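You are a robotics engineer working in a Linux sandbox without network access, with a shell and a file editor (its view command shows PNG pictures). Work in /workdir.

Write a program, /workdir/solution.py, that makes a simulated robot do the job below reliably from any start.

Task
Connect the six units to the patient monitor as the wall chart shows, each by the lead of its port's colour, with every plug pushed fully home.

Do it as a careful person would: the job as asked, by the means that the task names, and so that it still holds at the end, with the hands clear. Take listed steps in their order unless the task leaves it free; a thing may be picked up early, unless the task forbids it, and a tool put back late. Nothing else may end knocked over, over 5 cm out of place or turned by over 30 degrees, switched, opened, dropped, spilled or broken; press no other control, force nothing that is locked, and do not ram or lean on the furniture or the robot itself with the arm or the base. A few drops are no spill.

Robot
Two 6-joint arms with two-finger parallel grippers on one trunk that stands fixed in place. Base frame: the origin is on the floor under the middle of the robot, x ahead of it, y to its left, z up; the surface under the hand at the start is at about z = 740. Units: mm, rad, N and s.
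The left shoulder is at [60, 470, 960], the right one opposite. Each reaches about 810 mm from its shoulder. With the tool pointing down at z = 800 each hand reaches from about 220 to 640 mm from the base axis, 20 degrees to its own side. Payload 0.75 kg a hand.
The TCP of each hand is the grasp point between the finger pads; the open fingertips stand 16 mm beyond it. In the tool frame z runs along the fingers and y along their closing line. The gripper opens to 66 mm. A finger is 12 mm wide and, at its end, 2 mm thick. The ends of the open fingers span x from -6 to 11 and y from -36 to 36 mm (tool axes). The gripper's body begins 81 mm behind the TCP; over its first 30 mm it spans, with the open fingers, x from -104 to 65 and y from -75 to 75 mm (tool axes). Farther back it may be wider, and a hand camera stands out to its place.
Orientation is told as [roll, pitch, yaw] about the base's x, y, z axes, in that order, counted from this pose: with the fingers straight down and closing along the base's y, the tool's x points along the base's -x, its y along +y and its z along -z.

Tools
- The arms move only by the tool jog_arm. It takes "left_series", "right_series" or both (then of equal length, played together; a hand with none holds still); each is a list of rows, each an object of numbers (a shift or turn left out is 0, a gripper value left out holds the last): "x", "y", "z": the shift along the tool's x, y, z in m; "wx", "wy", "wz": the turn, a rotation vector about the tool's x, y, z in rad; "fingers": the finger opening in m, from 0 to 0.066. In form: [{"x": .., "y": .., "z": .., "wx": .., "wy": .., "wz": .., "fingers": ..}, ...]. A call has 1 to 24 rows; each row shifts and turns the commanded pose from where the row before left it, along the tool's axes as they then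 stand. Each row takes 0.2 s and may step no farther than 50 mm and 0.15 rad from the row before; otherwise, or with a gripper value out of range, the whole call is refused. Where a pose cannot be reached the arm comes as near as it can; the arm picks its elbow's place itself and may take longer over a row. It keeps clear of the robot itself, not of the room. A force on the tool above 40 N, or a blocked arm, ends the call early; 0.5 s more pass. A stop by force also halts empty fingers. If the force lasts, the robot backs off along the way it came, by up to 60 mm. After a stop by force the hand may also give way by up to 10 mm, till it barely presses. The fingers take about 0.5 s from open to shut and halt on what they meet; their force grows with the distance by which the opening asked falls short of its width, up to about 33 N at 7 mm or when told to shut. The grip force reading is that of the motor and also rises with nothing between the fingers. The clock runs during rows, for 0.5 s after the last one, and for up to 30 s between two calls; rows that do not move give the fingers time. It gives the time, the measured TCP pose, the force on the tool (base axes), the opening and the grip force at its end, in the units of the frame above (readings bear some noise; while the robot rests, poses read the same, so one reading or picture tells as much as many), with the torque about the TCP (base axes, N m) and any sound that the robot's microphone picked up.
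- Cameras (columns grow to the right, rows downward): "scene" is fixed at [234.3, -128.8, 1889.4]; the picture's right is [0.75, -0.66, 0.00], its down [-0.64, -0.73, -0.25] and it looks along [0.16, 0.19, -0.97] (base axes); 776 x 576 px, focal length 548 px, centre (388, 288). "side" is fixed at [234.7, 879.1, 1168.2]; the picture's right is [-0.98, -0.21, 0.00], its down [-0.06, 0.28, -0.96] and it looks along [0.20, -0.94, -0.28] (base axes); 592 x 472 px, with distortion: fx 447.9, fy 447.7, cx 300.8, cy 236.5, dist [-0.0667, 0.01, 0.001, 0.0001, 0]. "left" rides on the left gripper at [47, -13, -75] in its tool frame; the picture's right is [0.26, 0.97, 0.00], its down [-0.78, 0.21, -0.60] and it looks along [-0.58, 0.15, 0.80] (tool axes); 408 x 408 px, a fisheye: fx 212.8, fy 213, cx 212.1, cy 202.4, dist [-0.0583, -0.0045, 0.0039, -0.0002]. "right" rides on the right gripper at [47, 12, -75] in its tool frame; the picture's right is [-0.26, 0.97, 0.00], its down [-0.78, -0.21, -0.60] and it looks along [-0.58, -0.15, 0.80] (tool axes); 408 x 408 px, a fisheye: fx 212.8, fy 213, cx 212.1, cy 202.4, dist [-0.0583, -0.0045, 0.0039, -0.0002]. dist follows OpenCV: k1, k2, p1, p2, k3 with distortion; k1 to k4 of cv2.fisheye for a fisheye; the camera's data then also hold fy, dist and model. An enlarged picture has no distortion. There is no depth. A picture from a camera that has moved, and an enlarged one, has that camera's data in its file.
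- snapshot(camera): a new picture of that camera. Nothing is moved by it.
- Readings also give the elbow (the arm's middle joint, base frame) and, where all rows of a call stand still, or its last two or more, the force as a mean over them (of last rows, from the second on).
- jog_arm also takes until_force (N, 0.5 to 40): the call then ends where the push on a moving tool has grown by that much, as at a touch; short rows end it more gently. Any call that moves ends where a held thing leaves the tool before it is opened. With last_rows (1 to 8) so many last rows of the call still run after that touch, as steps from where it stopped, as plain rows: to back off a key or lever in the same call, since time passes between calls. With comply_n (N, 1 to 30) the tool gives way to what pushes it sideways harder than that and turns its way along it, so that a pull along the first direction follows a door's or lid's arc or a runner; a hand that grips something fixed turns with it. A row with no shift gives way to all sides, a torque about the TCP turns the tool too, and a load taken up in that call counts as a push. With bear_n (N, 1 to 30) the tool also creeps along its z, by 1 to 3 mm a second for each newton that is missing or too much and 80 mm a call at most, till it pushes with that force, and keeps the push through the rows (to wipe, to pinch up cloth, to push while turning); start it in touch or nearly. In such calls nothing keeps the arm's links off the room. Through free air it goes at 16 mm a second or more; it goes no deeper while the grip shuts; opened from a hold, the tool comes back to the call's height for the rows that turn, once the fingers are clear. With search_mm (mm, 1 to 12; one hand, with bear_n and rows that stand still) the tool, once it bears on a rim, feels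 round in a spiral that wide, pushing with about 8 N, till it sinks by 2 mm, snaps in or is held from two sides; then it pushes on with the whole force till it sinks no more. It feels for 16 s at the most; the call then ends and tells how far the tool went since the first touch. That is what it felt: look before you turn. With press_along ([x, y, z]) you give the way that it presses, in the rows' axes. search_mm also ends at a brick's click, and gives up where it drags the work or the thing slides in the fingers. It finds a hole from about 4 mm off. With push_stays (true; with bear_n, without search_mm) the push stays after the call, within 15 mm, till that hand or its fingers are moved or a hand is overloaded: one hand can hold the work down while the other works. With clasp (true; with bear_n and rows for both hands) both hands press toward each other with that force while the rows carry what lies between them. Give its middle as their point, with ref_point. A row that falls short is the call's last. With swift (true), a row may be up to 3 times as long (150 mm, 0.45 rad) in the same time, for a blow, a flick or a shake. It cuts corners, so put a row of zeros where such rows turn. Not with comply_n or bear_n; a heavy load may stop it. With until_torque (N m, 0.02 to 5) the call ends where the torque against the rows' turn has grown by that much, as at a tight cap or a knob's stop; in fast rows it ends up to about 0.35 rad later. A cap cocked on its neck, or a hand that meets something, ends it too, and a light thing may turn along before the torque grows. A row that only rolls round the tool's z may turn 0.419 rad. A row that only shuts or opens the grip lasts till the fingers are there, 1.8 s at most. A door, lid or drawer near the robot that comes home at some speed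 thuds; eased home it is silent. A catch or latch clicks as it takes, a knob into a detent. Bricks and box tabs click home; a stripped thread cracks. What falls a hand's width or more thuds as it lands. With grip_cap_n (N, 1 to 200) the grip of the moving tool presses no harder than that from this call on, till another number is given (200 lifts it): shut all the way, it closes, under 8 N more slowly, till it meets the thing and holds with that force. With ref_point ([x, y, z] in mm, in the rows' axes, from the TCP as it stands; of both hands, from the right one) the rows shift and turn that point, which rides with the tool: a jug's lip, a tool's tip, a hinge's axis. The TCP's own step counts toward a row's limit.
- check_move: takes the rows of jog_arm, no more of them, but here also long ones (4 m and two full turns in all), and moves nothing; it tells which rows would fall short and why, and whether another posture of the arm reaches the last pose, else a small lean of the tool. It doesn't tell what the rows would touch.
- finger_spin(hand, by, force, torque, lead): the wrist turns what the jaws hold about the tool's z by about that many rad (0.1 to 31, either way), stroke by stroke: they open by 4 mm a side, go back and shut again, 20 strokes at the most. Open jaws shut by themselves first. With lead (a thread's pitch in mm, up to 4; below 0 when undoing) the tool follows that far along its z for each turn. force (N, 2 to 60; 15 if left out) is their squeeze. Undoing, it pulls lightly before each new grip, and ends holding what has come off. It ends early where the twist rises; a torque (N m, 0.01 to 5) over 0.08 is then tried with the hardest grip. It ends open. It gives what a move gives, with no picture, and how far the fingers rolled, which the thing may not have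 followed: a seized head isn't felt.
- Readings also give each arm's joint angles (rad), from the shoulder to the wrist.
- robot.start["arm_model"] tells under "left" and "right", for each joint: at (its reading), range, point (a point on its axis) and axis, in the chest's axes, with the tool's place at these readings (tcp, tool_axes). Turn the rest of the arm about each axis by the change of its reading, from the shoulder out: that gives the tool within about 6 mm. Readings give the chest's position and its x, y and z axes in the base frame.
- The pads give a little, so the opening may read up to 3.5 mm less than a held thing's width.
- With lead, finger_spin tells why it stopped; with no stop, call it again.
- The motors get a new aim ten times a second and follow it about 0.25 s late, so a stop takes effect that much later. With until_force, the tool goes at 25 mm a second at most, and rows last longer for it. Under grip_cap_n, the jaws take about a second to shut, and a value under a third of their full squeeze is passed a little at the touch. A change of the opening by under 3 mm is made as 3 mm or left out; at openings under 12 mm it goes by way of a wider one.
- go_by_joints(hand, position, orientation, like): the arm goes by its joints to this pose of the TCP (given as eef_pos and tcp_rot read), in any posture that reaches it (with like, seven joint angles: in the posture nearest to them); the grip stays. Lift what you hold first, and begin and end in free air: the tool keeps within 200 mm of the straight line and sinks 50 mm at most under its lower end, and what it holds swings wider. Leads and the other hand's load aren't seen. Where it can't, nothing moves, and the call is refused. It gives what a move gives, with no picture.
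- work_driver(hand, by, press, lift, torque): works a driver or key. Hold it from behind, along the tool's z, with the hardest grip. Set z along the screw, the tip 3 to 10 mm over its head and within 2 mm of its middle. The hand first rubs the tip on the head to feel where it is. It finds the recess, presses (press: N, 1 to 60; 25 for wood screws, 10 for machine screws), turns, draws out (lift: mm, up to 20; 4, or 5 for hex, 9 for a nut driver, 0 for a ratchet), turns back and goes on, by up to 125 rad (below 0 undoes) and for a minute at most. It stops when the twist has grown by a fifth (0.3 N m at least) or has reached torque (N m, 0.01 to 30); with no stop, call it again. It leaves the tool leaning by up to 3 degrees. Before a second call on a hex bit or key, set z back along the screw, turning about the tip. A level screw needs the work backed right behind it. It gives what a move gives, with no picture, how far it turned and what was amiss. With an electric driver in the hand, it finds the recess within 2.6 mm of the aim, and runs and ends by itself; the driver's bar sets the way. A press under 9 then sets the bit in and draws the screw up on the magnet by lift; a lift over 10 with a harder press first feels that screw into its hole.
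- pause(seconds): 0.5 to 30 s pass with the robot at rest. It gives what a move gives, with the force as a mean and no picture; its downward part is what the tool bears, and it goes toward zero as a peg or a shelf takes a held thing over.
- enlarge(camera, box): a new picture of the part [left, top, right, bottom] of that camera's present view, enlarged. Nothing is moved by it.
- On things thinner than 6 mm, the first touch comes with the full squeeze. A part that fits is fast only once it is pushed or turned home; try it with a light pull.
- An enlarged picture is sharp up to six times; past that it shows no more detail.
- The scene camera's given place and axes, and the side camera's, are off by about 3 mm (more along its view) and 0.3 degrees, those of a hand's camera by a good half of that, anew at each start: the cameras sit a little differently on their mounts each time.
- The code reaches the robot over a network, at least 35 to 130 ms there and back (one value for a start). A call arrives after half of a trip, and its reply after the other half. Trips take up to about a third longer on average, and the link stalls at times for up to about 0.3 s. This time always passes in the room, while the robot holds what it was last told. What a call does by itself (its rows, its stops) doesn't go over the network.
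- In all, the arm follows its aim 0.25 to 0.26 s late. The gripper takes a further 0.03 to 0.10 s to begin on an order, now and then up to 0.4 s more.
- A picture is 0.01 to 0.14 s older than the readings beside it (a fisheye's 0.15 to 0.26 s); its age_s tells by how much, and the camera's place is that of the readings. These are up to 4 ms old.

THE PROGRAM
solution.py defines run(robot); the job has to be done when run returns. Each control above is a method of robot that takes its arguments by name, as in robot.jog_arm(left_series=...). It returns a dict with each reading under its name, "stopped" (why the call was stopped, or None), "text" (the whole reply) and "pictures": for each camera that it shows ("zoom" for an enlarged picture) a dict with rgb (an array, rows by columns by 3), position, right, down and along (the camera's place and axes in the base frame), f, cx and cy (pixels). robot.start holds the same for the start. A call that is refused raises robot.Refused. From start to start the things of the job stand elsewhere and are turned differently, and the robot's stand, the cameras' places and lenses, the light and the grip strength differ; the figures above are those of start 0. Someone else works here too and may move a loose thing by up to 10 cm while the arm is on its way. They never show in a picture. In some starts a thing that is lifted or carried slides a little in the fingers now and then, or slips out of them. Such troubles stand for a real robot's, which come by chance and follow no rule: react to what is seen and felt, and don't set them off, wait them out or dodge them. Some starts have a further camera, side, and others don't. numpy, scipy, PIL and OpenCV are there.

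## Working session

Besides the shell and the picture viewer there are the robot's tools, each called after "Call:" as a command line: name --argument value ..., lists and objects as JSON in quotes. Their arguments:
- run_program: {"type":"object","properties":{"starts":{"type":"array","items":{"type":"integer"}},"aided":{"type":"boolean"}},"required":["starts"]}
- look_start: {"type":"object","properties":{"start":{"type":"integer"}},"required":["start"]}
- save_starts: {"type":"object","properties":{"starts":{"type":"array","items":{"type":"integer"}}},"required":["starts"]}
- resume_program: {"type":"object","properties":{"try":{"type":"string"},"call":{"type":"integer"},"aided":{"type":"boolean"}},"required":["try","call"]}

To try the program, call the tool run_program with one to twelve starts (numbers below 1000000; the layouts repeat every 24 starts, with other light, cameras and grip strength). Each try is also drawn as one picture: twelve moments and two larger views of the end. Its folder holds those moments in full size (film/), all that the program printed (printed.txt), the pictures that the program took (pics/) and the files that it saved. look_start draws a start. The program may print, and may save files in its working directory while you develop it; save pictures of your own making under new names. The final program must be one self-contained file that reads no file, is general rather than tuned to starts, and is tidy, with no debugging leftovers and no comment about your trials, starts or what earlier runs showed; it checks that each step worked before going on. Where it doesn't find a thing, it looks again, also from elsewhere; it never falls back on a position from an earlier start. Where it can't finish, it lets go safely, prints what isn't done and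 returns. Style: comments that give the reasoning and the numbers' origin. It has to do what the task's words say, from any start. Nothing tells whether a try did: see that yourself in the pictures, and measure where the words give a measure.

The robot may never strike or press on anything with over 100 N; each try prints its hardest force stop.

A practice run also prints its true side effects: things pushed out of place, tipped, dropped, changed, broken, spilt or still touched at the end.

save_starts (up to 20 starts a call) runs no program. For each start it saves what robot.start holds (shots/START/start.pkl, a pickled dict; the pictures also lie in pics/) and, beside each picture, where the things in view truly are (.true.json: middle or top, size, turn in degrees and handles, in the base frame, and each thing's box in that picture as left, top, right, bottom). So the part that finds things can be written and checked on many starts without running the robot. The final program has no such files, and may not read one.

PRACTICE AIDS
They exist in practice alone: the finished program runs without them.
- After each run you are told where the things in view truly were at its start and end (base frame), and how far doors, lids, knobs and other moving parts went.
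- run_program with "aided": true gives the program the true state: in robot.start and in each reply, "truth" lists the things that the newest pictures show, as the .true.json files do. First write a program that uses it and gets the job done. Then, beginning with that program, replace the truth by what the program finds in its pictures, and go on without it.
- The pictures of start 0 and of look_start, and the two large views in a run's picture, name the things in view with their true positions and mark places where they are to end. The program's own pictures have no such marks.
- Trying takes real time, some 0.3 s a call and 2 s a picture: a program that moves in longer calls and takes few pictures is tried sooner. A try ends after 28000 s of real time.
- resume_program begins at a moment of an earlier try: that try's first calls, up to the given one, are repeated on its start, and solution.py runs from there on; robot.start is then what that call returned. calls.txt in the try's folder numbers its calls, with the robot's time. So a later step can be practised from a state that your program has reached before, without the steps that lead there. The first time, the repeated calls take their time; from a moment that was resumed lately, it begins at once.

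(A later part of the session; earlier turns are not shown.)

```bash
cd /workdir; cat src/m6_ways.py | head -260
```

```text
from m5_scene import *

# ---------------------------------------------------------------- finding plugs, and ways to move them
RELEASE_OPENING = 28.  # clear of the neighbours on the monitor, 36 mm away
STANDOFF = 55.         # from this high over a plug the camera sees it clear of the fingers
LIFT = 18.             # clears other plugs; lifted higher, a short lead would draw its other plug in under the held one
OVER_CABLE = 5.        # fingertips this high pass over a lying cable
HIGH_GRIP = 6.5        # a plug rides up by about 3 mm when the hand pivots on it
PAD = np.array([5., 0, 8])  # the middle of what the pads touch of a plug, in the tool frame
HANG = 330.            # so far a short lead hangs down from one of its plugs
GAP = 25.              # between tip and device while the port is sighted
# The middle of a carry: mm away from the devices, mm up, and the share of the turn that is made by then.
DETOURS = (0, 0, .3), (0, 0, .5), (45, 5, .5), (45, 5, .9), (45, 5, .1), (0, 70, .5), (100, 30, .5)
# q: the posture over the plug; spot: where to set it down on the way, if at all; then: the grip that takes it on from
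# there, unless it is let go.
Way = collections.namedtuple('Way', 'arm grip q spot then', defaults=(None, None))


def fingertips(opening):
    return lattice((0, 10), (-opening / 2 - 2, opening / 2 + 2), [15.5])


def underside(plug):
    return plug[2, 3] - np.abs(plug[2, :3]) @ (BODY - 2) - 2


class Grip(collections.namedtuple('Grip', 'tilt flipped across clear')):
    """The hand leans back by tilt degrees, towards the cable or (flipped) the tip, and is rolled against the plug by
    across degrees. The fingertips stay clear mm over the table."""

    @property
    def width(self):
        return 2 * (np.abs(turn([np.radians(self.across), 0, 0])[1]) @ (BODY - 2) + 2)

    def leaning(self, plug):
        return rolled(plug, np.radians(self.across))

    def opening(self, plug):
        """With more than 6 mm to spare on each side, the fingers would gather up cables. A hand that leans aside opens
        less, as its lower finger meets the table, and one that has to stay over a cable slips in closely."""
        return self.width + (7 if self.clear >= OVER_CABLE else 12 if abs(self.leaning(plug)[2, 1]) < .12 else 9)

    def pose(self, plug, table):
        """The middle of the pads on the middle of the body, as far down on it as the table allows."""
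        leaning, tips = self.leaning(plug), fingertips(self.opening(plug))
        R = Rotation.from_euler('yz', [-self.tilt, 180 * self.flipped], degrees=True).as_matrix() @ DOWN
        tool = leaning @ frame(R, [-.8 - (R @ PAD)[0], 0, 1 - BODY[2] - (tips @ R.T)[:, 2].min()])
        lean = abs(leaning[2, 1])  # the lower finger rises as it shuts, and the upper one must not pass over the plug
        lowest = min(table, underside(plug)) + min(self.clear - 4.5 * lean, max(8 - 23 * lean, -2.5))
        return shifted(tool, max(0, lowest - apply(tool, tips)[:, 2].min()) * leaning[:3, 2] / leaning[2, 2])


def acrosses(colour, plug, to_port):
    """How to roll the hand against a plug: square to it if the hand then leans by 30 degrees at most, else over its
    corners. A keyed plug fits no port if held by its broad faces, onto which it rolls from 35 degrees on."""
    roll = np.degrees(roll_of(plug))
    options = [across for across in (0, 90, -90) if abs(roll + across) <= 30]
    if not options or abs(roll + options[0]) >= 12:
        leans = [0] if colour in ROUND else (45, 38, 30, 15, 0)[2 * (abs(roll) < 45):]
        options += [np.copysign(lean, roll) - roll for lean in leans if lean < abs(roll)]
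    return [across for across in options if abs(across) < 28 or colour in ROUND or not to_port]


def plugging_grips(colour, plug, name):
    """The hand stands 104 mm out towards the tall monitor, so it must lean back by 43 degrees there; from 48 degrees
    on its camera would touch the table. The units are low and allow a steeper hand."""
    return [Grip(tilt, False, across, 1) for across in acrosses(colour, plug, True)
            for tilt in ([45] if name == 'monitor' else (45, 35, 25))]


def shifting_grips(colour, plug, to_port=False):
    """Any grip will do for laying a plug elsewhere. Those that lean aside reach plugs close to the robot's stand."""
    options = acrosses(colour, plug, to_port)
    aside = [first + more for first in options[:1] for more in (-12, 12, -20, 20, -28, 28)
             if abs(np.degrees(roll_of(plug)) + first + more) < 33 and (colour in ROUND or abs(first + more) < 29 or not to_port)]
    leans = [*itertools.product(options, (20, 0, 45, -25)), *itertools.product(aside, (0, 30))]
    return [Grip(tilt, flipped, across, HIGH_GRIP) for across, tilt in leans for flipped in (False, True)[:2 - to_port]]


def off_pads(held):
    """How far the hand is rolled against a plug that it holds."""
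    pads = held[1, :3] * np.sign(np.cross(held[1, :3], -held[2, :3])[0])  # the way round that leaves the hand on top
    return np.arctan2(pads[2], pads[1])


def squared(held, most):
    """A held plug's frame, rolled towards the pads until it is at most so many rad off them."""
    return rolled(held, off_pads(held) - np.clip(off_pads(held), -most, most))


def for_port(colour, held):
    return squared(held, 0 if colour in ROUND else np.pi)


def plug_points(colour):
    return np.array([[BODY[0] + TIP[colour], 0, 0], [BODY[0], 9, -7], [BODY[0], -9, -7], [-BODY[0] - RELIEF, 0, -3]])


def depth_in(corners, T):
    """How far a place lies within the outline of some points, seen from above; below 0 outside."""
    return cv2.pointPolygonTest(cv2.convexHull(np.float32(corners)[:, :2].copy()), T[:2, 3].tolist(), True)


def swung(T, angle):
    return [T @ upright([0, 0, 0], side * angle) for side in (-1, 1)]


class Leads(Bench):
    """What is known of the plugs, and the ways in which they can be moved."""

    def __init__(self, robot):
        super().__init__(robot)
        self.survey = None  # the latest whole picture of the table
        self.loose = {colour: [] for colour in COLOURS}  # each lead's loose plugs, as last seen
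        self.rounds = collections.Counter()              # how often each lead has been tried since a plug went in

    def floor(self):
        """The bench's frame, at the height of a lying plug's middle."""
        return upright([*self.bench[:2, 3], self.table + BODY[2]], yaw_of(self.bench))

    def side(self, colour):
        return np.sign(self.devices[colour][1, 3] - self.bench[1, 3])

    def outward(self, colour, T):
        """How far a place lies from the monitor's middle, towards the side of a lead's unit."""
        return self.side(colour) * apply(inv(self.bench), T[:3, 3])[1]

    def heading(self, colour, plug):
        """How far a plug is turned from the ports. A lead starts out pointing to its unit's side, so a plug that points
        at the robot is taken to have come round by that side; turned on instead of back, it would twist its lead."""
        return self.side(colour) + wrap(yaw_of(plug) - yaw_of(self.bench) - self.side(colour))

    def arc(self, colour):
        """The corners of the area over which a connected lead hangs."""
        depth = 150 if colour in SHORT else 130
        return [apply(self.port(colour, name), [x, 0, 0]) for name in (colour, 'monitor') for x in (0, -depth)]

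    def arcs(self):
        return [self.arc(colour) for colour in self.colours if len(self.seats(colour)) == 2]

    def under_cables(self, P, width):
        """Whether points lie under the cable of a plug that is in: it stands out straight, in the air, for 110 mm."""
        return np.any([np.zeros(P.shape[:-1])] + [(np.abs(apply(inv(along(T, -40)), P)) < [55, width, 99]).all(-1)
                                                  for T in self.seats()], 0)

    def off_table(self, view, P):
        """Points that cannot show a loose plug: behind a device or a plug that is in, beyond the devices, past the
        table's ends, or under the robot's stand."""
        x, y, _ = np.moveaxis(apply(inv(self.floor()), P), -1, 0)
        return (self.hidden(view, P) | self.behind_seats(view, P) | (x > 40) | (np.abs(y) > 538)
                | (crosses_box(apply(STAND[0], view.eye), apply(STAND[0], P), [0, 0, 0], STAND[1]) < 1))

    def overlook(self, y, back=150):
        """Takes a whole picture from so far back of the ports; the steeper it is, the nearer to the robot it sees."""
        target = apply(self.floor(), [-60, np.clip(y, -450, 450), 0])
        self.survey = self.face(target, [-back - 30, -40, 300], [-back + 30, 40, 360]).view()

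    def spot_plugs(self, colour, fits):
        """Adds to fits the plugs that the survey hints at and an enlargement bears out, and takes the best of them
        for the lead's loose plugs. Gives how many of these are still missing or in doubt."""
        def sure():
            return [fit.pose for fit in fits if fit.share > .84]

        def new(T, others, gap):
            return len(others) < wanted and all(norm((T - other)[:2, 3]) > gap for other in others)

        wanted = 2 - len(self.seats(colour))
        middle = apply(self.floor(), [-190, apply(inv(self.floor()), self.survey.eye)[1], 0])
        for hint in find_shapes(self.survey, PLUG_SHAPE, colour, middle, 300, self.off_table):
            if new(hint, sure(), 25):
                view = self.busy.view(hint[:3, 3], 75)
                for guess in find_shapes(view, PLUG_SHAPE, colour, hint[:3, 3], 105, self.off_table)[:3]:
                    if new(guess, sure(), 15):
                        fit = fit_loose(view, colour, guess, self.off_table)
                        note('  fit', colour, fit.hits, '%.2f' % fit.share, eul(fit.pose).round().astype(int).tolist())  # DEV
                        if fit.share > .55 and fit.hits > 55 and new(fit.pose, sure(), 15):
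                            fits.append(fit)
        plugs = []
        for fit in sorted(fits, key=lambda fit: -fit.share):
            plugs += [fit.pose] * new(fit.pose, plugs, 15)
        self.loose[colour] = plugs or self.loose[colour]
        return wanted - len(sure())

    def locate(self, colour):
        """The lead's loose plugs; they are looked for where they were last seen, then all along the table."""
        floor, fits = self.floor(), []
        expected = np.mean([(inv(floor) @ T)[1, 3] for T in self.loose[colour] or [self.devices[colour]]])
        elsewhere = sorted((-420, -250, -80, 80, 250, 420), key=lambda y: abs(y - expected))
        for count, y in enumerate(2 * [expected] + elsewhere):
            self.overlook(y, (150, 60)[count % 2])
            if not self.spot_plugs(colour, fits) or count >= 2 and any(fit.share > .84 for fit in fits):
                break
        if not fits:
            raise Trouble(f'no loose {colour} plug was found')
        return self.loose[colour]

    def grasps(self, plug, grips, arms):
        """(way, the plug in the tool frame) wherever the open hand can go down on the plug."""
        plug = raised(plug, max(0, self.table - underside(plug)))
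        for grip, arm in itertools.product(grips, arms):
            tool = grip.pose(plug, self.table)
            for q in arm.postures(tool):
                free = self.free(arm, 0, opening=grip.opening(plug))
                path = abs(q[4]) > .15 and free(q[None])[0] and arm.follow(q, [raised(tool, STANDOFF)])
                if path and free(np.array(path)).all():
                    yield Way(arm, grip, path[-1]), inv(tool) @ plug

    def overhang(self, colour, plug):
        """How far a loose lead's loop, 150 mm behind its plug, would hang over the table's front edge, which runs
        280 mm or more before the monitor. From there it would pull the other plug down."""
        return max(0, -280 - apply(inv(self.floor()) @ plug, [-150, 0, 0])[0]) * (not self.seats(colour))

    def carry_path(self, arm, colour, q, held, goal, onward, leeway=0.):
        """Postures that take a held plug level and low to goal, from where it can go on to onward; or None.

        A lead's first plug, if it is bound for a unit and points that way, goes along the table before it turns in, so
        that its cable is not drawn across the second plug. No detour takes that one farther from the first than the two
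        ends of its way do.
        """
        ends = arm.postures(onward[-1] @ inv(held))
        room = self.free(arm, 0, opening=RELEASE_OPENING, leeway=leeway)
        if not ends or not room(np.array(ends)).any():
            return None
        start, floor = forward(arm.hand, q) @ held, self.floor()
        angle, points = self.heading(colour, goal) - self.heading(colour, start), apply(held, plug_points(colour))
        angles = [angle] * int(abs(angle) < 4.5) + [angle - 2 * np.pi * np.sign(angle)] * int(abs(angle) > 3.3)
        middle = (start + goal)[:3, 3] / 2
        detours = [(middle - away * floor[:3, 0] + [0, 0, up], share) for away, up, share in DETOURS]
        (x, y, _), (_, y_goal, _) = apply(inv(floor), np.array([start, goal])[:, :3, 3])
        if not self.seats(colour) and abs(y_goal) > MONITOR[1][1] and (y_goal - y) * (start[:3, 0] @ floor[:3, 1]) > 40:
            detours[:0] = [(apply(floor, [min(x + nearer, -80), y_goal, LIFT + 5]), share)
                           for share in (.4, .15, .8) for nearer in (30, 0, 70)]
        vias = []
        for angle in angles:
            vias += sorted((upright(point, yaw_of(start) + share * angle) for point, share in detours
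                            if max(share, 1 - share) * abs(angle) < 3), key=lambda via: self.overhang(colour, via))
        for via in vias:
            if any(norm(via[:3, 3] - T[:3, 3]) > max(180, *norm(np.array([start, goal])[:, :3, 3] - T[:3, 3])) + 10
                   for T in self.seats(colour)):
                continue
            path = arm.follow(q, [via @ inv(held), goal @ inv(held)])
            rest = path and arm.follow(path[-1], [T @ inv(held) for T in onward])
            if (rest and min(abs(q[4]) for q in rest) > (.12 if leeway else .2) and room(np.array(rest)).all()
                    and self.free(arm, 15, [q, path[-1]], 2 * BODY[1], points, leeway)(np.array(path)).all()):
                return path

    def approaches(self, arm, held, colour, name):
        """For carry_path: the plug's pose for the look at a port, and its poses from there until it is in. For the
        look it is held so high that the camera sees the plate below it, and a little aside, as its cable is.
        With a round tip, the hand may lean towards its shoulder, and so reach 100 mm farther across."""
        held = for_port(colour, held)
        reach, eye = BODY[0] + TIP[colour], apply(inv(held), arm.mount[:3, 3])
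        rise = PLATE[1] / 2 + 5 + BODY[2] + (eye[2] + BODY[2]) * (BODY[0] + reach + GAP) / max(40, -eye[0] - BODY[0])
        for roll in np.radians((0, 15, 30, 45) if colour in ROUND else [0]):
            port = rolled(self.port(colour, name), -arm.side * roll)
            yield (held, along(port, -reach - GAP, -6 * np.sign(eye[1]), min(rise, 95)),
                   [along(port, -reach - GAP), along(port, -BODY[0])])

    def landing(self, colour, held, spot):
        """For carry_path: the poses that set a plug down on a spot, with plug and fingertips just off the table.
```

```bash
cd /workdir; sed -n 261,500p src/m6_ways.py
```

```text
        A keyed plug that is held by its broad faces is leant over, as it falls flat from 36 degrees on; to either
        side by turns, since its cable's twist may be against it."""
        lean = .8 * (-1) ** self.rounds[colour] * (colour not in ROUND)
        carried = squared(held, .4) if abs(off_pads(held)) < 1 else rolled(squared(held, 0), lean)
        tool = spot @ inv(carried)
        lowest = min(underside(tool @ held), apply(tool, fingertips(RELEASE_OPENING))[:, 2].min())
        spot = raised(spot, self.table + 1.5 - lowest)
        return carried, raised(spot, LIFT), [spot]

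    def ways_in(self, colour, plug, name, arms, leans=2):
        """(cost, way) for the ways that take a plug to a port in one go."""
        for way, held in self.grasps(plug, plugging_grips(colour, plug, name), arms):
            for lean, approach in zip(range(leans), self.approaches(way.arm, held, colour, name)):
                path = self.carry_path(way.arm, colour, way.q, *approach)
                if path:
                    # Short ways are best, a square grip, and a well bent wrist at both ends, where it must be exact.
                    yield (np.abs(np.diff([way.q] + path, axis=0)).sum() + 15 * max(0, .45 - abs(way.q[4]))
                           + 25 * max(0, .45 - abs(path[-1][4])) - .05 * way.grip.tilt + 2 * (way.q[4] < 0) + 3 * lean
                           + 5 * acrosses(colour, plug, True).index(way.grip.across)), way
                    break

    def spots(self, colour, plug, name):
        """Places on the open table for a plug, bare and near ones first; with each, where the plug would come to rest
        if it were let go, or None if it would spring round.

        A lead is a springy U. It turns its plug by 0.3 degrees for each mm that the plug is moved aside, or back along
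        the U, until it trails behind it. It takes back nearly all of any other turn, and a quarter of the way.
        """
        floor, port, heading = self.floor(), self.port(colour, name)[:3, 3], self.heading(colour, plug)
        x, y, _ = np.clip(apply(inv(floor), plug[:3, 3]), [-230, -480, 0], [-40, 480, 0])
        spots = [floor @ upright([x + dx, y + dy, 0], heading + yaw)
                 for dx, dy, yaw in lattice(np.r_[-150:121:30], np.r_[-570:571:30], np.radians(np.r_[-180:180:20]))
                 if -231 < x + dx < -39 and abs(y + dy) < 481 and abs(wrap(heading + yaw)) < 2]
        for seat in self.seats(colour):  # the lead is known to span its two ports, and to reach to where it is
            span = max(190, norm(seat[:3, 3] - port), norm((seat - plug)[:3, 3]) + 5)
            spots = [T for T in spots if norm((T - seat)[:3, 3]) < span]
        moves = np.array([(T - plug)[:3, 3] * [1, 1, 0] for T in spots])
        ahead, aside, _ = (moves @ level(plug)[:3, :3]).T
        natural = .005 * (aside + np.minimum(ahead, 0) * np.sign(heading) * (not self.seats(colour)))
        trailing = np.arctan2(aside * np.sign(natural), ahead) % (2 * np.pi) + .01
        natural = trailing * np.tanh(natural / trailing)
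        strains = wrap(np.array([yaw_of(T) for T in spots]) - yaw_of(floor)) - heading - natural
        zones = np.array([apply(T, lattice(np.r_[-25:27 + TIP[colour]:3], np.r_[-21:22:3], [-3])) for T in spots])
        vacated = (np.abs(apply(inv(along(level(plug), -15)), zones)) < [35, 14, 99]).all(-1)
        costs = (2500 * (self.survey.clutter(zones, colour) * ~vacated).mean(1) + .6 * norm(moves) + 70 * np.abs(strains)
                 + .3 * norm(plug[:3, 3] + moves - port) + [4 * self.overhang(colour, T) for T in spots])
        costs += 300 * self.under_cables(plug[:3, 3] + moves, 25)
        for arc, back in itertools.product(self.arcs(), (0, 40)):  # springing back, it would slip under that lead
            costs += 100 * ramp(np.array([depth_in(arc, along(T, -back)) for T in spots]), -25, 15)
        for twin in self.loose[colour]:
            beside = (twin - plug)[:3, 3] * [1, 1, 0]
            if norm(beside) > 15:  # neither onto the other plug, nor across its strand
                costs += 10 * np.maximum(0, 42 - norm(moves - beside))
                costs += 2 * np.maximum(0, moves @ unit(beside)) * (norm(beside) < 90)
        kept = 1 - np.minimum(.25, 55 / (norm(moves) + 1))
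        rests = [upright(plug[:3, 3] + share * move, yaw_of(plug) + share * angle + .15 * strain)
                 if abs(strain) < .45 else None for share, move, angle, strain in zip(kept, moves, natural, strains)]
        return [(spots[i], rests[i]) for i in np.argsort(costs)]

    def holds(self, plug, grips, arms):
        """(way, the plug in the tool frame, the posture with the plug just lifted) for each arm's best grips."""
        grasps = [grasp for arm in arms for grasp in itertools.islice(self.grasps(plug, grips, [arm]), 8)]
        return [(way, held, nearest(way.arm.hand, raised(forward(way.arm.hand, way.q), LIFT - STANDOFF), way.q))
                for way, held in sorted(grasps, key=lambda grasp: grips.index(grasp[0].grip))]

    def way_to(self, colour, holds, spot):
        """The first of the holds by which the spot can be reached, or None."""
        return next((way._replace(spot=spot) for way, held, lifted in holds
                     if self.carry_path(way.arm, colour, lifted, *self.landing(colour, held, spot))), None)

    def takers(self, colour, name):
        """The arms that can put a plug into a port."""
        plug = self.floor()
        squares = [inv(grip.pose(plug, self.table)) @ plug for grip in plugging_grips(colour, plug, name)]
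        return [arm for arm in self.arms if any(
            self.carry_path(arm, colour, q, held, goal, onward) for square in squares
            for held, goal, onward in itertools.islice(self.approaches(arm, square, colour, name), 2)
            for q in arm.postures(goal @ inv(held)))]

    def way_by_pivot(self, colour, plug, name, holds=None, beyond=-np.inf):
        """A way to a spot where the hand pivots on the plug into a grip that takes it to its port; or None. The spot
        lies at least beyond mm out on the lead's side."""
        takers = self.takers(colour, name)
        holds = holds or self.holds(plug, shifting_grips(colour, plug, True), takers)
        takers = [arm for arm in takers if any(way.arm is arm for way, _, _ in holds)]
        for spot in [T for T, _ in self.spots(colour, plug, name) if self.outward(colour, T) > beyond] if takers else ():
            arms = [arm for arm in takers if all(any(self.ways_in(colour, T, name, [arm])) for T in swung(spot, .06))]
            onward = sorted(self.ways_in(colour, spot, name, arms), key=lambda option: option[0])
            for way, held, lifted in holds if onward else ():
                path = self.carry_path(way.arm, colour, lifted, *self.landing(colour, held, spot))
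                for _, then in onward if path else ():
                    pivot = then.arm is way.arm and way.arm.follow(
                        path[-1], [then.grip.pose(spot, self.table), forward(way.arm.hand, then.q)])
                    if (pivot and norm(pivot[-1] - then.q) < .1 and min(abs(q[4]) for q in pivot) > .15
                            and self.free(way.arm, 0, opening=RELEASE_OPENING)(np.array(pivot)).all()):
                        return way._replace(spot=spot, then=then.grip)
        return None

    def way_by_release(self, colour, plug, name, holds=None, least=0):
        """A way to a spot, least mm off or more, where the plug is let go, and where an arm that reaches its port can
        take it even if it swings by 25 degrees; or None. An arm that could grip it already, and yet found no way, is
        the last choice."""
        takers = self.takers(colour, name)
        if not holds:
            holds = self.holds(plug, shifting_grips(colour, plug), self.arms)
            takers = [arm for arm in takers if all(way.arm is not arm or way.grip.flipped for way, _, _ in holds)] or takers
        grips = [Grip(tilt, False, 0, HIGH_GRIP) for tilt in (20, 0, 45)]
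        for spot, rest in self.spots(colour, plug, name) if holds else ():
            if (rest is not None and norm((spot - plug)[:2, 3]) >= least
                    and all(any(self.grasps(T, grips, takers)) for T in swung(rest, .44) + [rest, spot])
                    and (way := self.way_to(colour, holds, spot))):
                return way
        return None

    def way(self, colour, plug, name):
        """The way that disturbs the lead least: straight in, else with a new grip on the way, else with the hand
        leaning far over, else by letting the plug go where a hand can take it better. One that keeps rolling onto its
        side is taken ever farther, so that its lead falls into another shape."""
        def way_in(leans):
            return min(self.ways_in(colour, plug, name, self.arms, leans), key=lambda option: option[0], default=[None])[-1]

        return (way_in(2) or self.way_by_pivot(colour, plug, name) or way_in(4)
                or self.way_by_release(colour, plug, name, least=min(40 + 40 * self.rounds[colour], 160))
                or self.way_by_release(colour, plug, name, least=40))

    def runs_into_unit(self, colour):
        """Whether a lead's plugs point so that its loop must lie on top of a unit."""
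        points = np.reshape([apply(T, lattice(np.r_[-40:-191:-10], [0], [0])) for T in self.loose[colour]], (-1, 3))
        return any((np.abs(apply(inv(along(self.devices[name], 70)), points))[:, :2] < [40, HALF_WIDTH + 10]).all(1).any()
                   for name in self.colours)

    def way_off(self, colour):
        """(plug, way) that draws a loop off a unit: the nearer plug goes towards the robot and turns along the table."""
        plug = min(self.loose[colour], key=lambda T: T[:3, 3] @ self.bench[:3, 0])
        holds, spots = self.holds(plug, shifting_grips(colour, plug), self.arms), self.spots(colour, plug, colour)
        for gain, (spot, _) in itertools.product((100, 70, 40), spots):
            x, y, _ = (spot - plug)[:3, 3] @ self.bench[:3, :3]
            if (x < -gain and abs(y) < 65 and abs(self.heading(colour, spot)) < 1.6
                    and (way := self.way_to(colour, holds, spot))):
                return plug, way
        raise Trouble(f'the {colour} lead cannot be drawn off the unit that it lies on')

    def linked_plugs(self, colour):
        """A short lead's plugs, if it is linked with another loop: that crosses over one strand only, and so the lead
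        is seen in two pieces, each with a plug (of 1000 points). The plug of the longer, upper piece comes first."""
        plugs = self.locate(colour)
        middle = np.mean([apply(level(T), [-60, 0, -3]) for T in plugs], 0)
        view = self.face(middle, [-130, -40, 190], [-60, 40, 240]).view(middle, 100)
        P = middle + lattice(*2 * [np.linspace(-110, 110, 320)], [0]).reshape(320, 320, 3)
        seen = view.shows(P)
        lead = seen & (view.cover(P, colour) > .4)
        count, pieces = cv2.connectedComponents(np.uint8(lead | ~seen))
        sizes = np.bincount(pieces[lead], minlength=count)
        note('pieces', colour, sorted(sizes.tolist())[::-1][:4])  # DEV
        own = [sizes[pieces[norm((P - T[:3, 3])[..., :2]) < 6]].max(initial=0) for T in plugs]
        linked = (sizes > 700).sum() == (sizes > 180).sum() == 2 and len(set(own)) == len(own)
        return [plugs[i] for i in np.argsort(own)[::-1]] * int(linked)

    def path_aloft(self, arm, colour, q, held, spot):
        """Postures that lift a plug over its lead's bend until the lead hangs 100 mm clear, and then take it to a spot
        on a quarter circle round the lower plug, so that this tips over where it has touched down; or None. High up,
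        the hand has to lean away from its shoulder."""
        held, goal, _ = self.landing(colour, held, spot)
        start = forward(arm.hand, q) @ held
        x, y, _ = apply(inv(self.floor()) @ start, [-100, 0, 0])
        heading = (self.heading(colour, start) + self.heading(colour, goal)) / 2
        poses = [self.floor() @ upright([np.clip(x, -200, -130), y, HANG + 100], heading), along(goal, -HANG, 0, HANG + 70)]
        poses += [along(goal, HANG * (np.sin(angle) - 1), 0, (HANG - 30) * np.cos(angle))
                  for angle in np.linspace(0, np.pi / 2, 7)]
        for lean in np.array([.4, .8, 1.2]) / HANG:
            turns = [lean * (T - goal)[2, 3] * unit(np.cross(T[:3, 3] - SHOULDER[arm.hand], [0, 0, 1])) for T in poses]
            path = arm.follow(q, [frame(turn(v) @ T[:3, :3], T[:3, 3]) @ inv(held) for v, T in zip(turns, poses)])
            if (path and min(abs(q[4]) for q in path) > .2
                    and self.free(arm, 15, [q, path[-1]], 2 * BODY[1])(np.array(path)).all()):
                return path

    def way_aloft(self, colour, plugs):
        """(plug, way, path) that lays a short lead out along the table, with both plugs on bare places, and that way
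        round in which its bend opens towards the ports."""
        def cost(spot):
            zones = apply(spot, lattice(np.r_[-24:37:4, 20 - HANG:140 - HANG:6], np.r_[-36:37:4], [-3]))
            return 3000 * self.survey.clutter(zones, colour).mean() + abs(self.outward(colour, along(spot, -130)) - 90)

        side = self.side(colour)
        self.overlook(60 * side)
        for plug, twin in zip(plugs, plugs[::-1]):
            towards = side if twin is plug else -np.sign(apply(inv(level(plug)), twin[:3, 3])[1])
            spots = [self.floor() @ upright([x, side * y + towards * 130, 0], towards * np.pi / 2)
                     for x, y in lattice(np.r_[-150:-89:20], np.r_[-80:181:20])]
            holds = self.holds(plug, [grip for grip in shifting_grips(colour, plug) if abs(grip.across) < 21], self.arms)
            for spot, (way, held, lifted) in itertools.product(sorted(spots, key=cost), holds):
                landing = self.landing(colour, held, spot)
                path = way.arm.postures(spot @ inv(held)) and self.path_aloft(way.arm, colour, lifted, held, spot)
                if path and self.carry_path(way.arm, colour, path[-1], *landing):
                    return plug, way._replace(spot=spot), path
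        raise Trouble(f'the {colour} lead cannot be lifted clear')

    def strands(self, colour, point):
        """Poses along the stretches of a lead's cable that lie on bare table within some 250 mm of a point."""
        def bare(view, T):
            zone = apply(T, lattice(np.r_[-12:13:3], np.r_[-15:16:2], [0]))
            return (view.clutter(apply(T, lattice(np.r_[-12:13:3], np.r_[-15:-5:2, 7:16:2], [0]))).mean() < .2
                    and all(view.cover(zone, other, .4).mean() < .08 for other, _ in self.home if other != colour))

        floor, strands = raised(self.floor(), 2.5 - BODY[2]), []
        y = np.clip(apply(inv(floor), point)[1], -330, 330)
        for dy in (0, -170, 170):
            self.overlook(y + dy)
            for middle in apply(floor, lattice((-90, -250), [y + dy], [0])):
                view = self.busy.view(middle, 90)
                found = find_shapes(view, CABLE_SHAPE, colour, middle, 105, self.off_table)
                strands += [raised(T, BODY[2] - 2.5) for T in found if bare(view, T)]
        self.overlook(y)
        return strands

    def way_by_cable(self, colour, plug, strands):
        """(strand, way) to draw a plug onto the open table by its cable. A cable can pull it, but hardly push it,
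        and only a short stretch is stiff enough to take it aside."""
        floor, seats = self.floor(), self.seats(colour)
        moves = lattice(np.r_[-120:241:20], np.r_[-160:161:20], [0]) @ floor[:3, :3].T
        x, y, _ = apply(inv(floor), plug[:3, 3] + moves).T
        zones = moves[:, None] + apply(level(plug), lattice(np.r_[-36:37:4], np.r_[-36:37:4], [-3]))
        costs = (1500 * self.survey.clutter(zones, colour).mean(1) + .3 * norm(moves) + 9 * np.maximum(0, 60 - norm(moves))
                 + 3 * np.maximum(0, np.abs(x + 135) - 35) + 3 * np.maximum(0, np.abs(y) - 400)
                 + 300 * self.under_cables(plug[:3, 3] + moves, 30) + self.rng.uniform(0, 60, len(moves)))
        for strand in sorted(strands, key=lambda T: norm((T - along(plug, -55))[:2, 3]))[:25]:
            holds = self.holds(strand, [grip._replace(clear=1.5) for grip in shifting_grips(colour, strand)], self.arms)
            towards = (plug - strand)[:3, 3]
            pushes = np.maximum(0, moves @ unit(towards)) + .5 * ramp(norm(towards), 70, 130) * norm(np.cross(moves, unit(towards)))
            for move in moves[np.argsort(costs + 2 * pushes)[:40 * bool(holds)]]:
                spot = shifted(strand, move)
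                if (all(norm((spot - T)[:3, 3]) < max(120, norm((strand - T)[:3, 3]) + 5) for T in seats)
                        and (way := self.way_to(colour, holds, spot))):
                    return strand, way
        raise Trouble(f'the {colour} lead cannot be taken by its cable')
```

```bash
cd /workdir; cat src/m3_arm.py; cat exp/e11.py exp/e16.py; cat exp/common.py
```

```text
from m2_vision import *

# ---------------------------------------------------------------- driving an arm
# The joints are springs with friction. Fitted to command minus reading over many postures: the sag for each
# N m of weight, and the play that friction adds either way (a fixed part, and one for each N m), all in rad.
SAG = np.array([0, 2.2, 2., 12, 5, 0]) / 1e3
PLAY = np.array([2., 3.5, 4.5, 3, 3.5, 3.7]) / 1e3
PLAY_PER_TORQUE = np.array([0, 1.25, 1.2, 0, 0, 0]) / 1e3


class Trouble(Exception):
    """A step did not work; the job goes on by another way."""


class Arm:
    """One arm. q and pose are true values: the readings plus the joints' zero errors (offsets)."""
    gains = np.ones(3)  # of its camera's red, green and blue
    snapped = False     # whether a plug was heard to snap in since the last push began

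    def __init__(self, robot, hand):
        self.robot, self.hand, self.side = robot, hand, np.sign(SHOULDER[hand][1])
        self.offsets = np.zeros(6)
        self.read(robot.start)
        self.given_mount = self.mount = inv(self.pose) @ camera_pose(robot.start['pictures'][hand])
        self.lens = robot.start['pictures'][hand]
        self.aim = self.readings.copy()  # the command, as joint readings
        self.slack = np.zeros(6)         # where each joint stands within its play
        self.held = None                 # the pose of a held plug in the tool frame

    @property
    def q(self):
        return self.readings + self.offsets

    @property
    def pose(self):
        return forward(self.hand, self.q)

    def read(self, reply):
        """The pose reading is finer than the joint readings, which only settle the wrist's posture."""
        h = self.hand
        pose = frame(Rotation.from_euler('xyz', reply[h + '_tcp_rot']).as_matrix() @ DOWN, reply[h + '_eef_pos'])
        q = np.array(reply[h + '_joint angles'])[[0, 1, 3, 4, 5, 6]] * SENSE[h]
        scale = np.array([1, 1, 1, 300, 300, 300])
        J = jacobian(h, q) * scale[:, None]
        self.readings = q + np.linalg.solve(J.T @ J + 900 * np.eye(6), J.T @ (scale * offset(forward(h, q), pose)))
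        self.opening = reply[h + '_grip_width']
        self.force = np.array(reply.get(h + '_mean force', reply[h + '_ft_force']), float)
        self.reply = reply

    def give(self, q):
        torque = weight_torque(self.hand, q)
        return -SAG * torque, .9 * (PLAY + PLAY_PER_TORQUE * np.abs(torque))

    def send(self, aims, rest=1, fingers=None, **options):
        """Runs through joint commands as rows, then rests. Fingers close on the way, but open only at its end."""
        aims = list(aims) + [aims[-1] if len(aims) else self.aim] * rest
        while aims:
            # A call that ends with a straight wrist lets its two roll joints wander, so none is cut there.
            count = len(aims) if len(aims) <= 24 else max(range(16, 25), key=lambda n: min(abs(aims[n - 1][4]), .3))
            rows = []
            for aim in aims[:count]:
                step = offset(forward(self.hand, self.aim), forward(self.hand, aim)) / [1e3, 1e3, 1e3, 1, 1, 1]
                rows.append(dict(zip(('x', 'y', 'z', 'wx', 'wy', 'wz'), step.round(7).tolist())))
                play = self.give(aim)[1]
                self.slack, self.aim = np.clip(self.slack + aim - self.aim, -play, play), aim
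            if fingers is not None:
                for row in rows[0 if fingers < self.opening else max(0, len(aims) - rest):]:
                    row['fingers'] = fingers / 1e3
            self.move(self.robot.jog_arm, **{self.hand + '_series': rows}, **options)
            aims = aims[count:]

    def steps(self, aims, stride):
        """The joint path through aims, cut into rows of at most stride mm and 0.13 rad."""
        path = [self.aim]
        for aim in aims:
            start = path[-1]
            for n in itertools.count(int(np.abs(aim - start).max() / .2) + 1):
                qs = np.linspace(start, aim, n + 1)
                R, tcp = links(self.hand, qs)[2:]
                if norm(np.diff(tcp, axis=0)).max() < stride and norm(np.diff(R, axis=0)).max() < .1:
                    break
            path += list(qs[1:])
        return path[1:]

    def swing(self, route, stride=44, **options):
        """Goes through free air by straight stretches in joint space."""
        aims, last = [], self.q
        for q in route:
            sag, play = self.give(q)
            aims.append(q - self.offsets + sag + play * np.clip((q - last) / .02, -1, 1))
            last = q
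        self.send(self.steps(aims, stride), **options)

    def follow(self, q, poses):
        """Postures along straight lines from the posture q through the poses; None where the arm cannot follow."""
        path = [q]
        for T in poses:
            start = forward(self.hand, path[-1])
            d = offset(start, T)
            n = int(max(norm(d[:3]) / 15, norm(d[3:]) / .08)) + 1
            for i in range(n):
                path.append(nearest(self.hand, nudge(start, d * (i + 1) / n), path[-1]))
                if path[-1] is None or not self.within(path[-1], .03):
                    return None
        return path[1:]

    def aims_to(self, T):
        """Commands that go straight to T. They keep the present lead over the arm, and take up the play of each
        joint that has to turn back, so that the tool does not drift sideways while that joint sticks."""
        aims, last, slack, path = [], self.q, self.slack, self.follow(self.q, [T])
        if path is None:
            raise Trouble(f'the {self.hand} arm cannot follow a line')
        lead = self.aim - self.q - self.give(self.q)[0] - slack
        for q in path:
            sag, play = self.give(q)
            slack = slack + (play * np.sign(q - last) - slack) * ramp(np.abs(q - last), .0008, .002)
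            aims.append(q + lead + sag + slack)
            last = q
        return aims

    def glide(self, T, stride=16, **options):
        self.send(self.steps(self.aims_to(T), stride), **options)

    def creep(self, T):
        """A short move to T. Rows scatter by a millimetre or two; an absolute command hardly does."""
        self.command(self.aims_to(T)[-1])

    def grip(self, opening, force=200):
        self.send([], rest=4, fingers=opening, grip_cap_n=force)

    def command(self, aim):
        """Sets the joints' command outright, after which it is known exactly."""
        T, play = forward(self.hand, aim), self.give(aim)[1]
        angles = Rotation.from_matrix(T[:3, :3] @ DOWN).as_euler('xyz')
        self.slack, self.aim = np.clip(self.slack + aim - self.aim, -play, play), aim
        self.move(self.robot.go_by_joints, hand=self.hand, position=T[:3, 3].tolist(), orientation=angles.tolist(),
                  like=np.insert(aim * SENSE[self.hand], 2, 0).tolist())

    def relax(self):
        """Takes the command back to where the arm is, so that it stops pushing and will not spring forward."""
        self.command(self.readings + self.give(self.q)[0])
        self.slack = np.zeros(6)

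    def move(self, control, **arguments):
        try:
            self.read(control(**arguments))
        except self.robot.Refused as refusal:
            raise Trouble(f'a move of the {self.hand} arm was refused: {refusal}') from None
        self.snapped |= 'heard: snap' in self.reply['text']
        short = any('out of reach' in key for key in self.reply)
        if self.reply['stopped'] or short or np.abs(self.aim - self.readings).max() > .6:
            self.aim = self.readings.copy()
            raise Trouble(f'the {self.hand} arm was stopped: {self.reply["stopped"] or "out of reach"}')

    def within(self, q, margin=.1):
        """The shoulder's range limits the reach at table height, so it is used almost to its end."""
        readings, margins = q - self.offsets, margin * np.array([1, .4, 1, 1, 1, 1])
        return ((readings > LOW + margins) & (readings < HIGH - margins)).all(-1)

    def postures(self, T):
        options = (wrap(q - self.offsets) + self.offsets for q in postures(self.hand, T))
        return [q for q in options if self.within(q)]

    def view(self, point=None, radius=40):
        """The whole fisheye picture, or an enlarged one of radius mm round a point."""
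        if point is None:
            return View(self.robot.snapshot(camera=self.hand)['pictures'][self.hand], self)
        # The enlargement is a flat picture that takes in all of the box, so the box is found from its corners.
        lens = View(self.lens, self)
        middle = apply(inv(lens.pose), point)
        reach = radius * norm(middle) / middle[2]
        corners = middle + reach * np.array([[-1, -1, 0], [-1, 1, 0], [1, -1, 0], [1, 1, 0]])
        corners = lens.project(apply(lens.pose, corners))
        width = int(lens.size.min())
        half = int(np.clip(np.abs(corners - corners.mean(0)).mean(), width / 12, width / 4))
        u, v = np.clip(corners.mean(0), half + width / 9, width * 8 / 9 - half).astype(int).tolist()
        reply = self.robot.enlarge(camera=self.hand, box=[u - half, v - half, u + half, v + half])
        return View(reply['pictures']['zoom'], self)


class Push:
    """A straight push: takes a frame of the tool (its nose) along the x axis of the frame line."""
    SOFTNESS = np.array([14., 3, 4, 14, 6, 14]) / 1e3  # rad that each joint gives to a N m
    WAIST_LEAD = .095                                  # at 0.12 rad the robot takes the arm for blocked

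    def __init__(self, arm, nose, line):
        self.arm, self.nose, self.line = arm, nose, line
        self.lead, arm.snapped = arm.aim - arm.q, False

    @property
    def point(self):
        return (self.arm.pose @ self.nose)[:3, 3]

    @property
    def tip(self):
        return apply(inv(self.line), self.point)

    def pose(self, depth):
        return along(self.line, depth) @ inv(self.nose)

    def posture(self, depth):
        q = nearest(self.arm.hand, self.pose(depth), self.arm.q)
        if q is None:
            raise Trouble(f'the {self.arm.hand} arm cannot reach so far')
        return q

    def line_up(self, gaps):
        """In even steps forward the joints' friction stays the same, and the lead that it takes can be learnt."""
        self.arm.glide(self.pose(-gaps[0]))
        self.arm.creep(self.pose(-gaps[1]))
        self.lead = self.arm.aim - self.arm.q
        for gap in gaps[2:]:
            self.arm.command(self.posture(-gap) + self.lead)
            self.lead += .5 * (self.arm.aim - self.arm.q - self.lead)
            note('   gap', gap, self.tip.round(1))  # DEV

    def step(self, length, force, slant=0., down=0.):
        """Goes on by length, pressing with force, slant times as much to the left and down N; gives the way made.

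        The waist is twenty times softer than the arm is along its reach, so a command straight ahead would press
        away from the shoulder. Each joint is therefore led by what it gives under the force. What the waist may
        not take of it is made up along the reach.
        """
        depth, point = self.tip[0], self.point
        points, axes, _, _ = links(self.arm.hand, self.arm.q)
        give = self.SOFTNESS[:, None] * np.cross(axes, point - points) * force / 1e3
        outward = (point - points[0]) * [1, 1, 0]
        straight = give @ level(self.line)[:3, :3] @ [1, slant, 0]
        reaching = give @ outward / (outward @ self.line[:3, 0])
        share = self.WAIST_LEAD / max(abs(straight[0]), self.WAIST_LEAD)
        lead = self.lead + share * straight + (1 - share) * reaching - give[:, 2] * down / force
        self.arm.command(self.posture(depth + length) + lead)
        note('   push', length, force, eul(inv(self.line) @ self.arm.pose @ self.nose).round(1), (self.arm.force @ self.line[:3, :3]).round(), '%.2f' % share, self.arm.opening, *extra(self.arm.reply))  # DEV
        return self.tip[0] - depth

    def strongest(self, slant):
        """The most force that the waist can take if the push may slant by so much."""
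        ahead, aside, _ = np.abs((self.point - SHOULDER[self.arm.hand]) @ level(self.line)[:3, :3])
        return 1e3 * self.WAIST_LEAD / self.SOFTNESS[0] / max(1, aside - slant * ahead)

    def withdraw(self, length):
        self.arm.relax()
        self.arm.glide(self.pose(self.tip[0] - length))
def main(robot):
    fresh=robot.start['time']<1
    B=Job(robot) if fresh else again(robot)
    B.proud=getattr(B,'proud',set());B.colours=getattr(B,'sequence',None) or B.colours
    try:
        if fresh: B.prepare()
        if B.survey is None: B.insist(B.find_leads);B.todo=True
        if getattr(B,'todo',0):
            for c in sorted(B.draped): B.insist(B.draw_off,c)
            B.insist(B.unlink)
            B.back_up_devices();B.on_top and B.insist(B.find_leads);note("covering",B.covering);B.sort_leads();B.todo=False
        B.connect_all()
        for y in (300,0,-300)[::int(B.busy.side)]: B.overlook(y)
        B.finish()
    except Abort: pass
    finally: print('home',len(B.home),B.proud)
def peek(P):
    for cam,h in (('scene',130),('side',130)):
        c=ROBOT.start['pictures'].get(cam)
        if c:
            X=apply(inv(camera_pose(c)),P);u,v=X[:2]/X[2]*c['f']+[c['cx'],c['cy']];h=260*c['f']/X[2]
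            H,W=c['rgb'].shape[:2];h=min(h,H/2-2);u=np.clip(u,h+1,W-h-1);v=np.clip(v,h+1,H-h-1)
            ROBOT.enlarge(camera=cam,box=[int(u-h),int(v-h),int(u+h),int(v+h)])
def main(robot):
    B=Job(robot);B.prepare();B.find_leads()
    sd=B.set_down
    for c in sorted(SHORT):
        B.insist(B.lift_clear,c)
    save(B)
    for y in (200,-200)[::int(B.busy.side)]: B.overlook(y)
def prepare(robot):
    B=Job(robot)
    for a in B.arms: a.command(PARK)
    for a in B.arms:
        B.calibrate(a);B.park(a)
    for a in B.arms:
        B.use(a);B.find_units(a)
    save(B);return B
def say(A,P,col,tag):
    note(tag,eul(inv(P)@along(A.pose@A.held,14+TIP[col])).round(1),'F',(P[:3,:3].T@A.force).round(0),A.opening,*extra(A.reply))
def raw(A,rows,**k):
    A.read(ROBOT.jog_arm(**{A.hand+'_series':rows},**k));A.aim=A.readings.copy()
def watch(P,start=0,cam='side'):
    c=pickle.load(open('/workdir/shots/%d/start.pkl'%start,'rb'))['pictures'][cam]
    X=apply(inv(camera_pose(c)),apply(P,[-10,0,0]));u,v=X[:2]/X[2]*c['f']+[c['cx'],c['cy']]
    ROBOT.enlarge(camera=cam,box=[int(u-49),int(v-39),int(u+49),int(v+39)])
def upto(B,col,name):
    plugs=sorted(B.locate(col),key=lambda T:T[0,3])
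    for plug in plugs[::-1 if name=='monitor' else 1]:
        way=B.way_in(col,plug,name)
        if way: break
    A=way[0];B.pick(col,plug,*way);B.inspect(A,col);B.carry(A,col,*B.approach(A,A.held,col,name));B.inspect(A,col);B.sight_port(A,col,name);save(B);return A
def again(robot):
    """the saved state that belongs to the moment this run resumes at"""
    import glob
    best=None
    for f in sorted(glob.glob('/workdir/runs/*/state_*.key')):
        k=pickle.load(open(f,'rb'))
        d=abs(k[0]-robot.start['time'])+np.abs(np.array(k[1])-robot.start['left_eef_pos']-np.array(robot.start['right_eef_pos'])).sum()
        if best is None or d<=best[0]: best=d,f
    f=best[1];print('restored',f[14:],'%.1f'%best[0]);return restore(f.split('/')[-2],int(f.split('_')[-1][:-4]))
```

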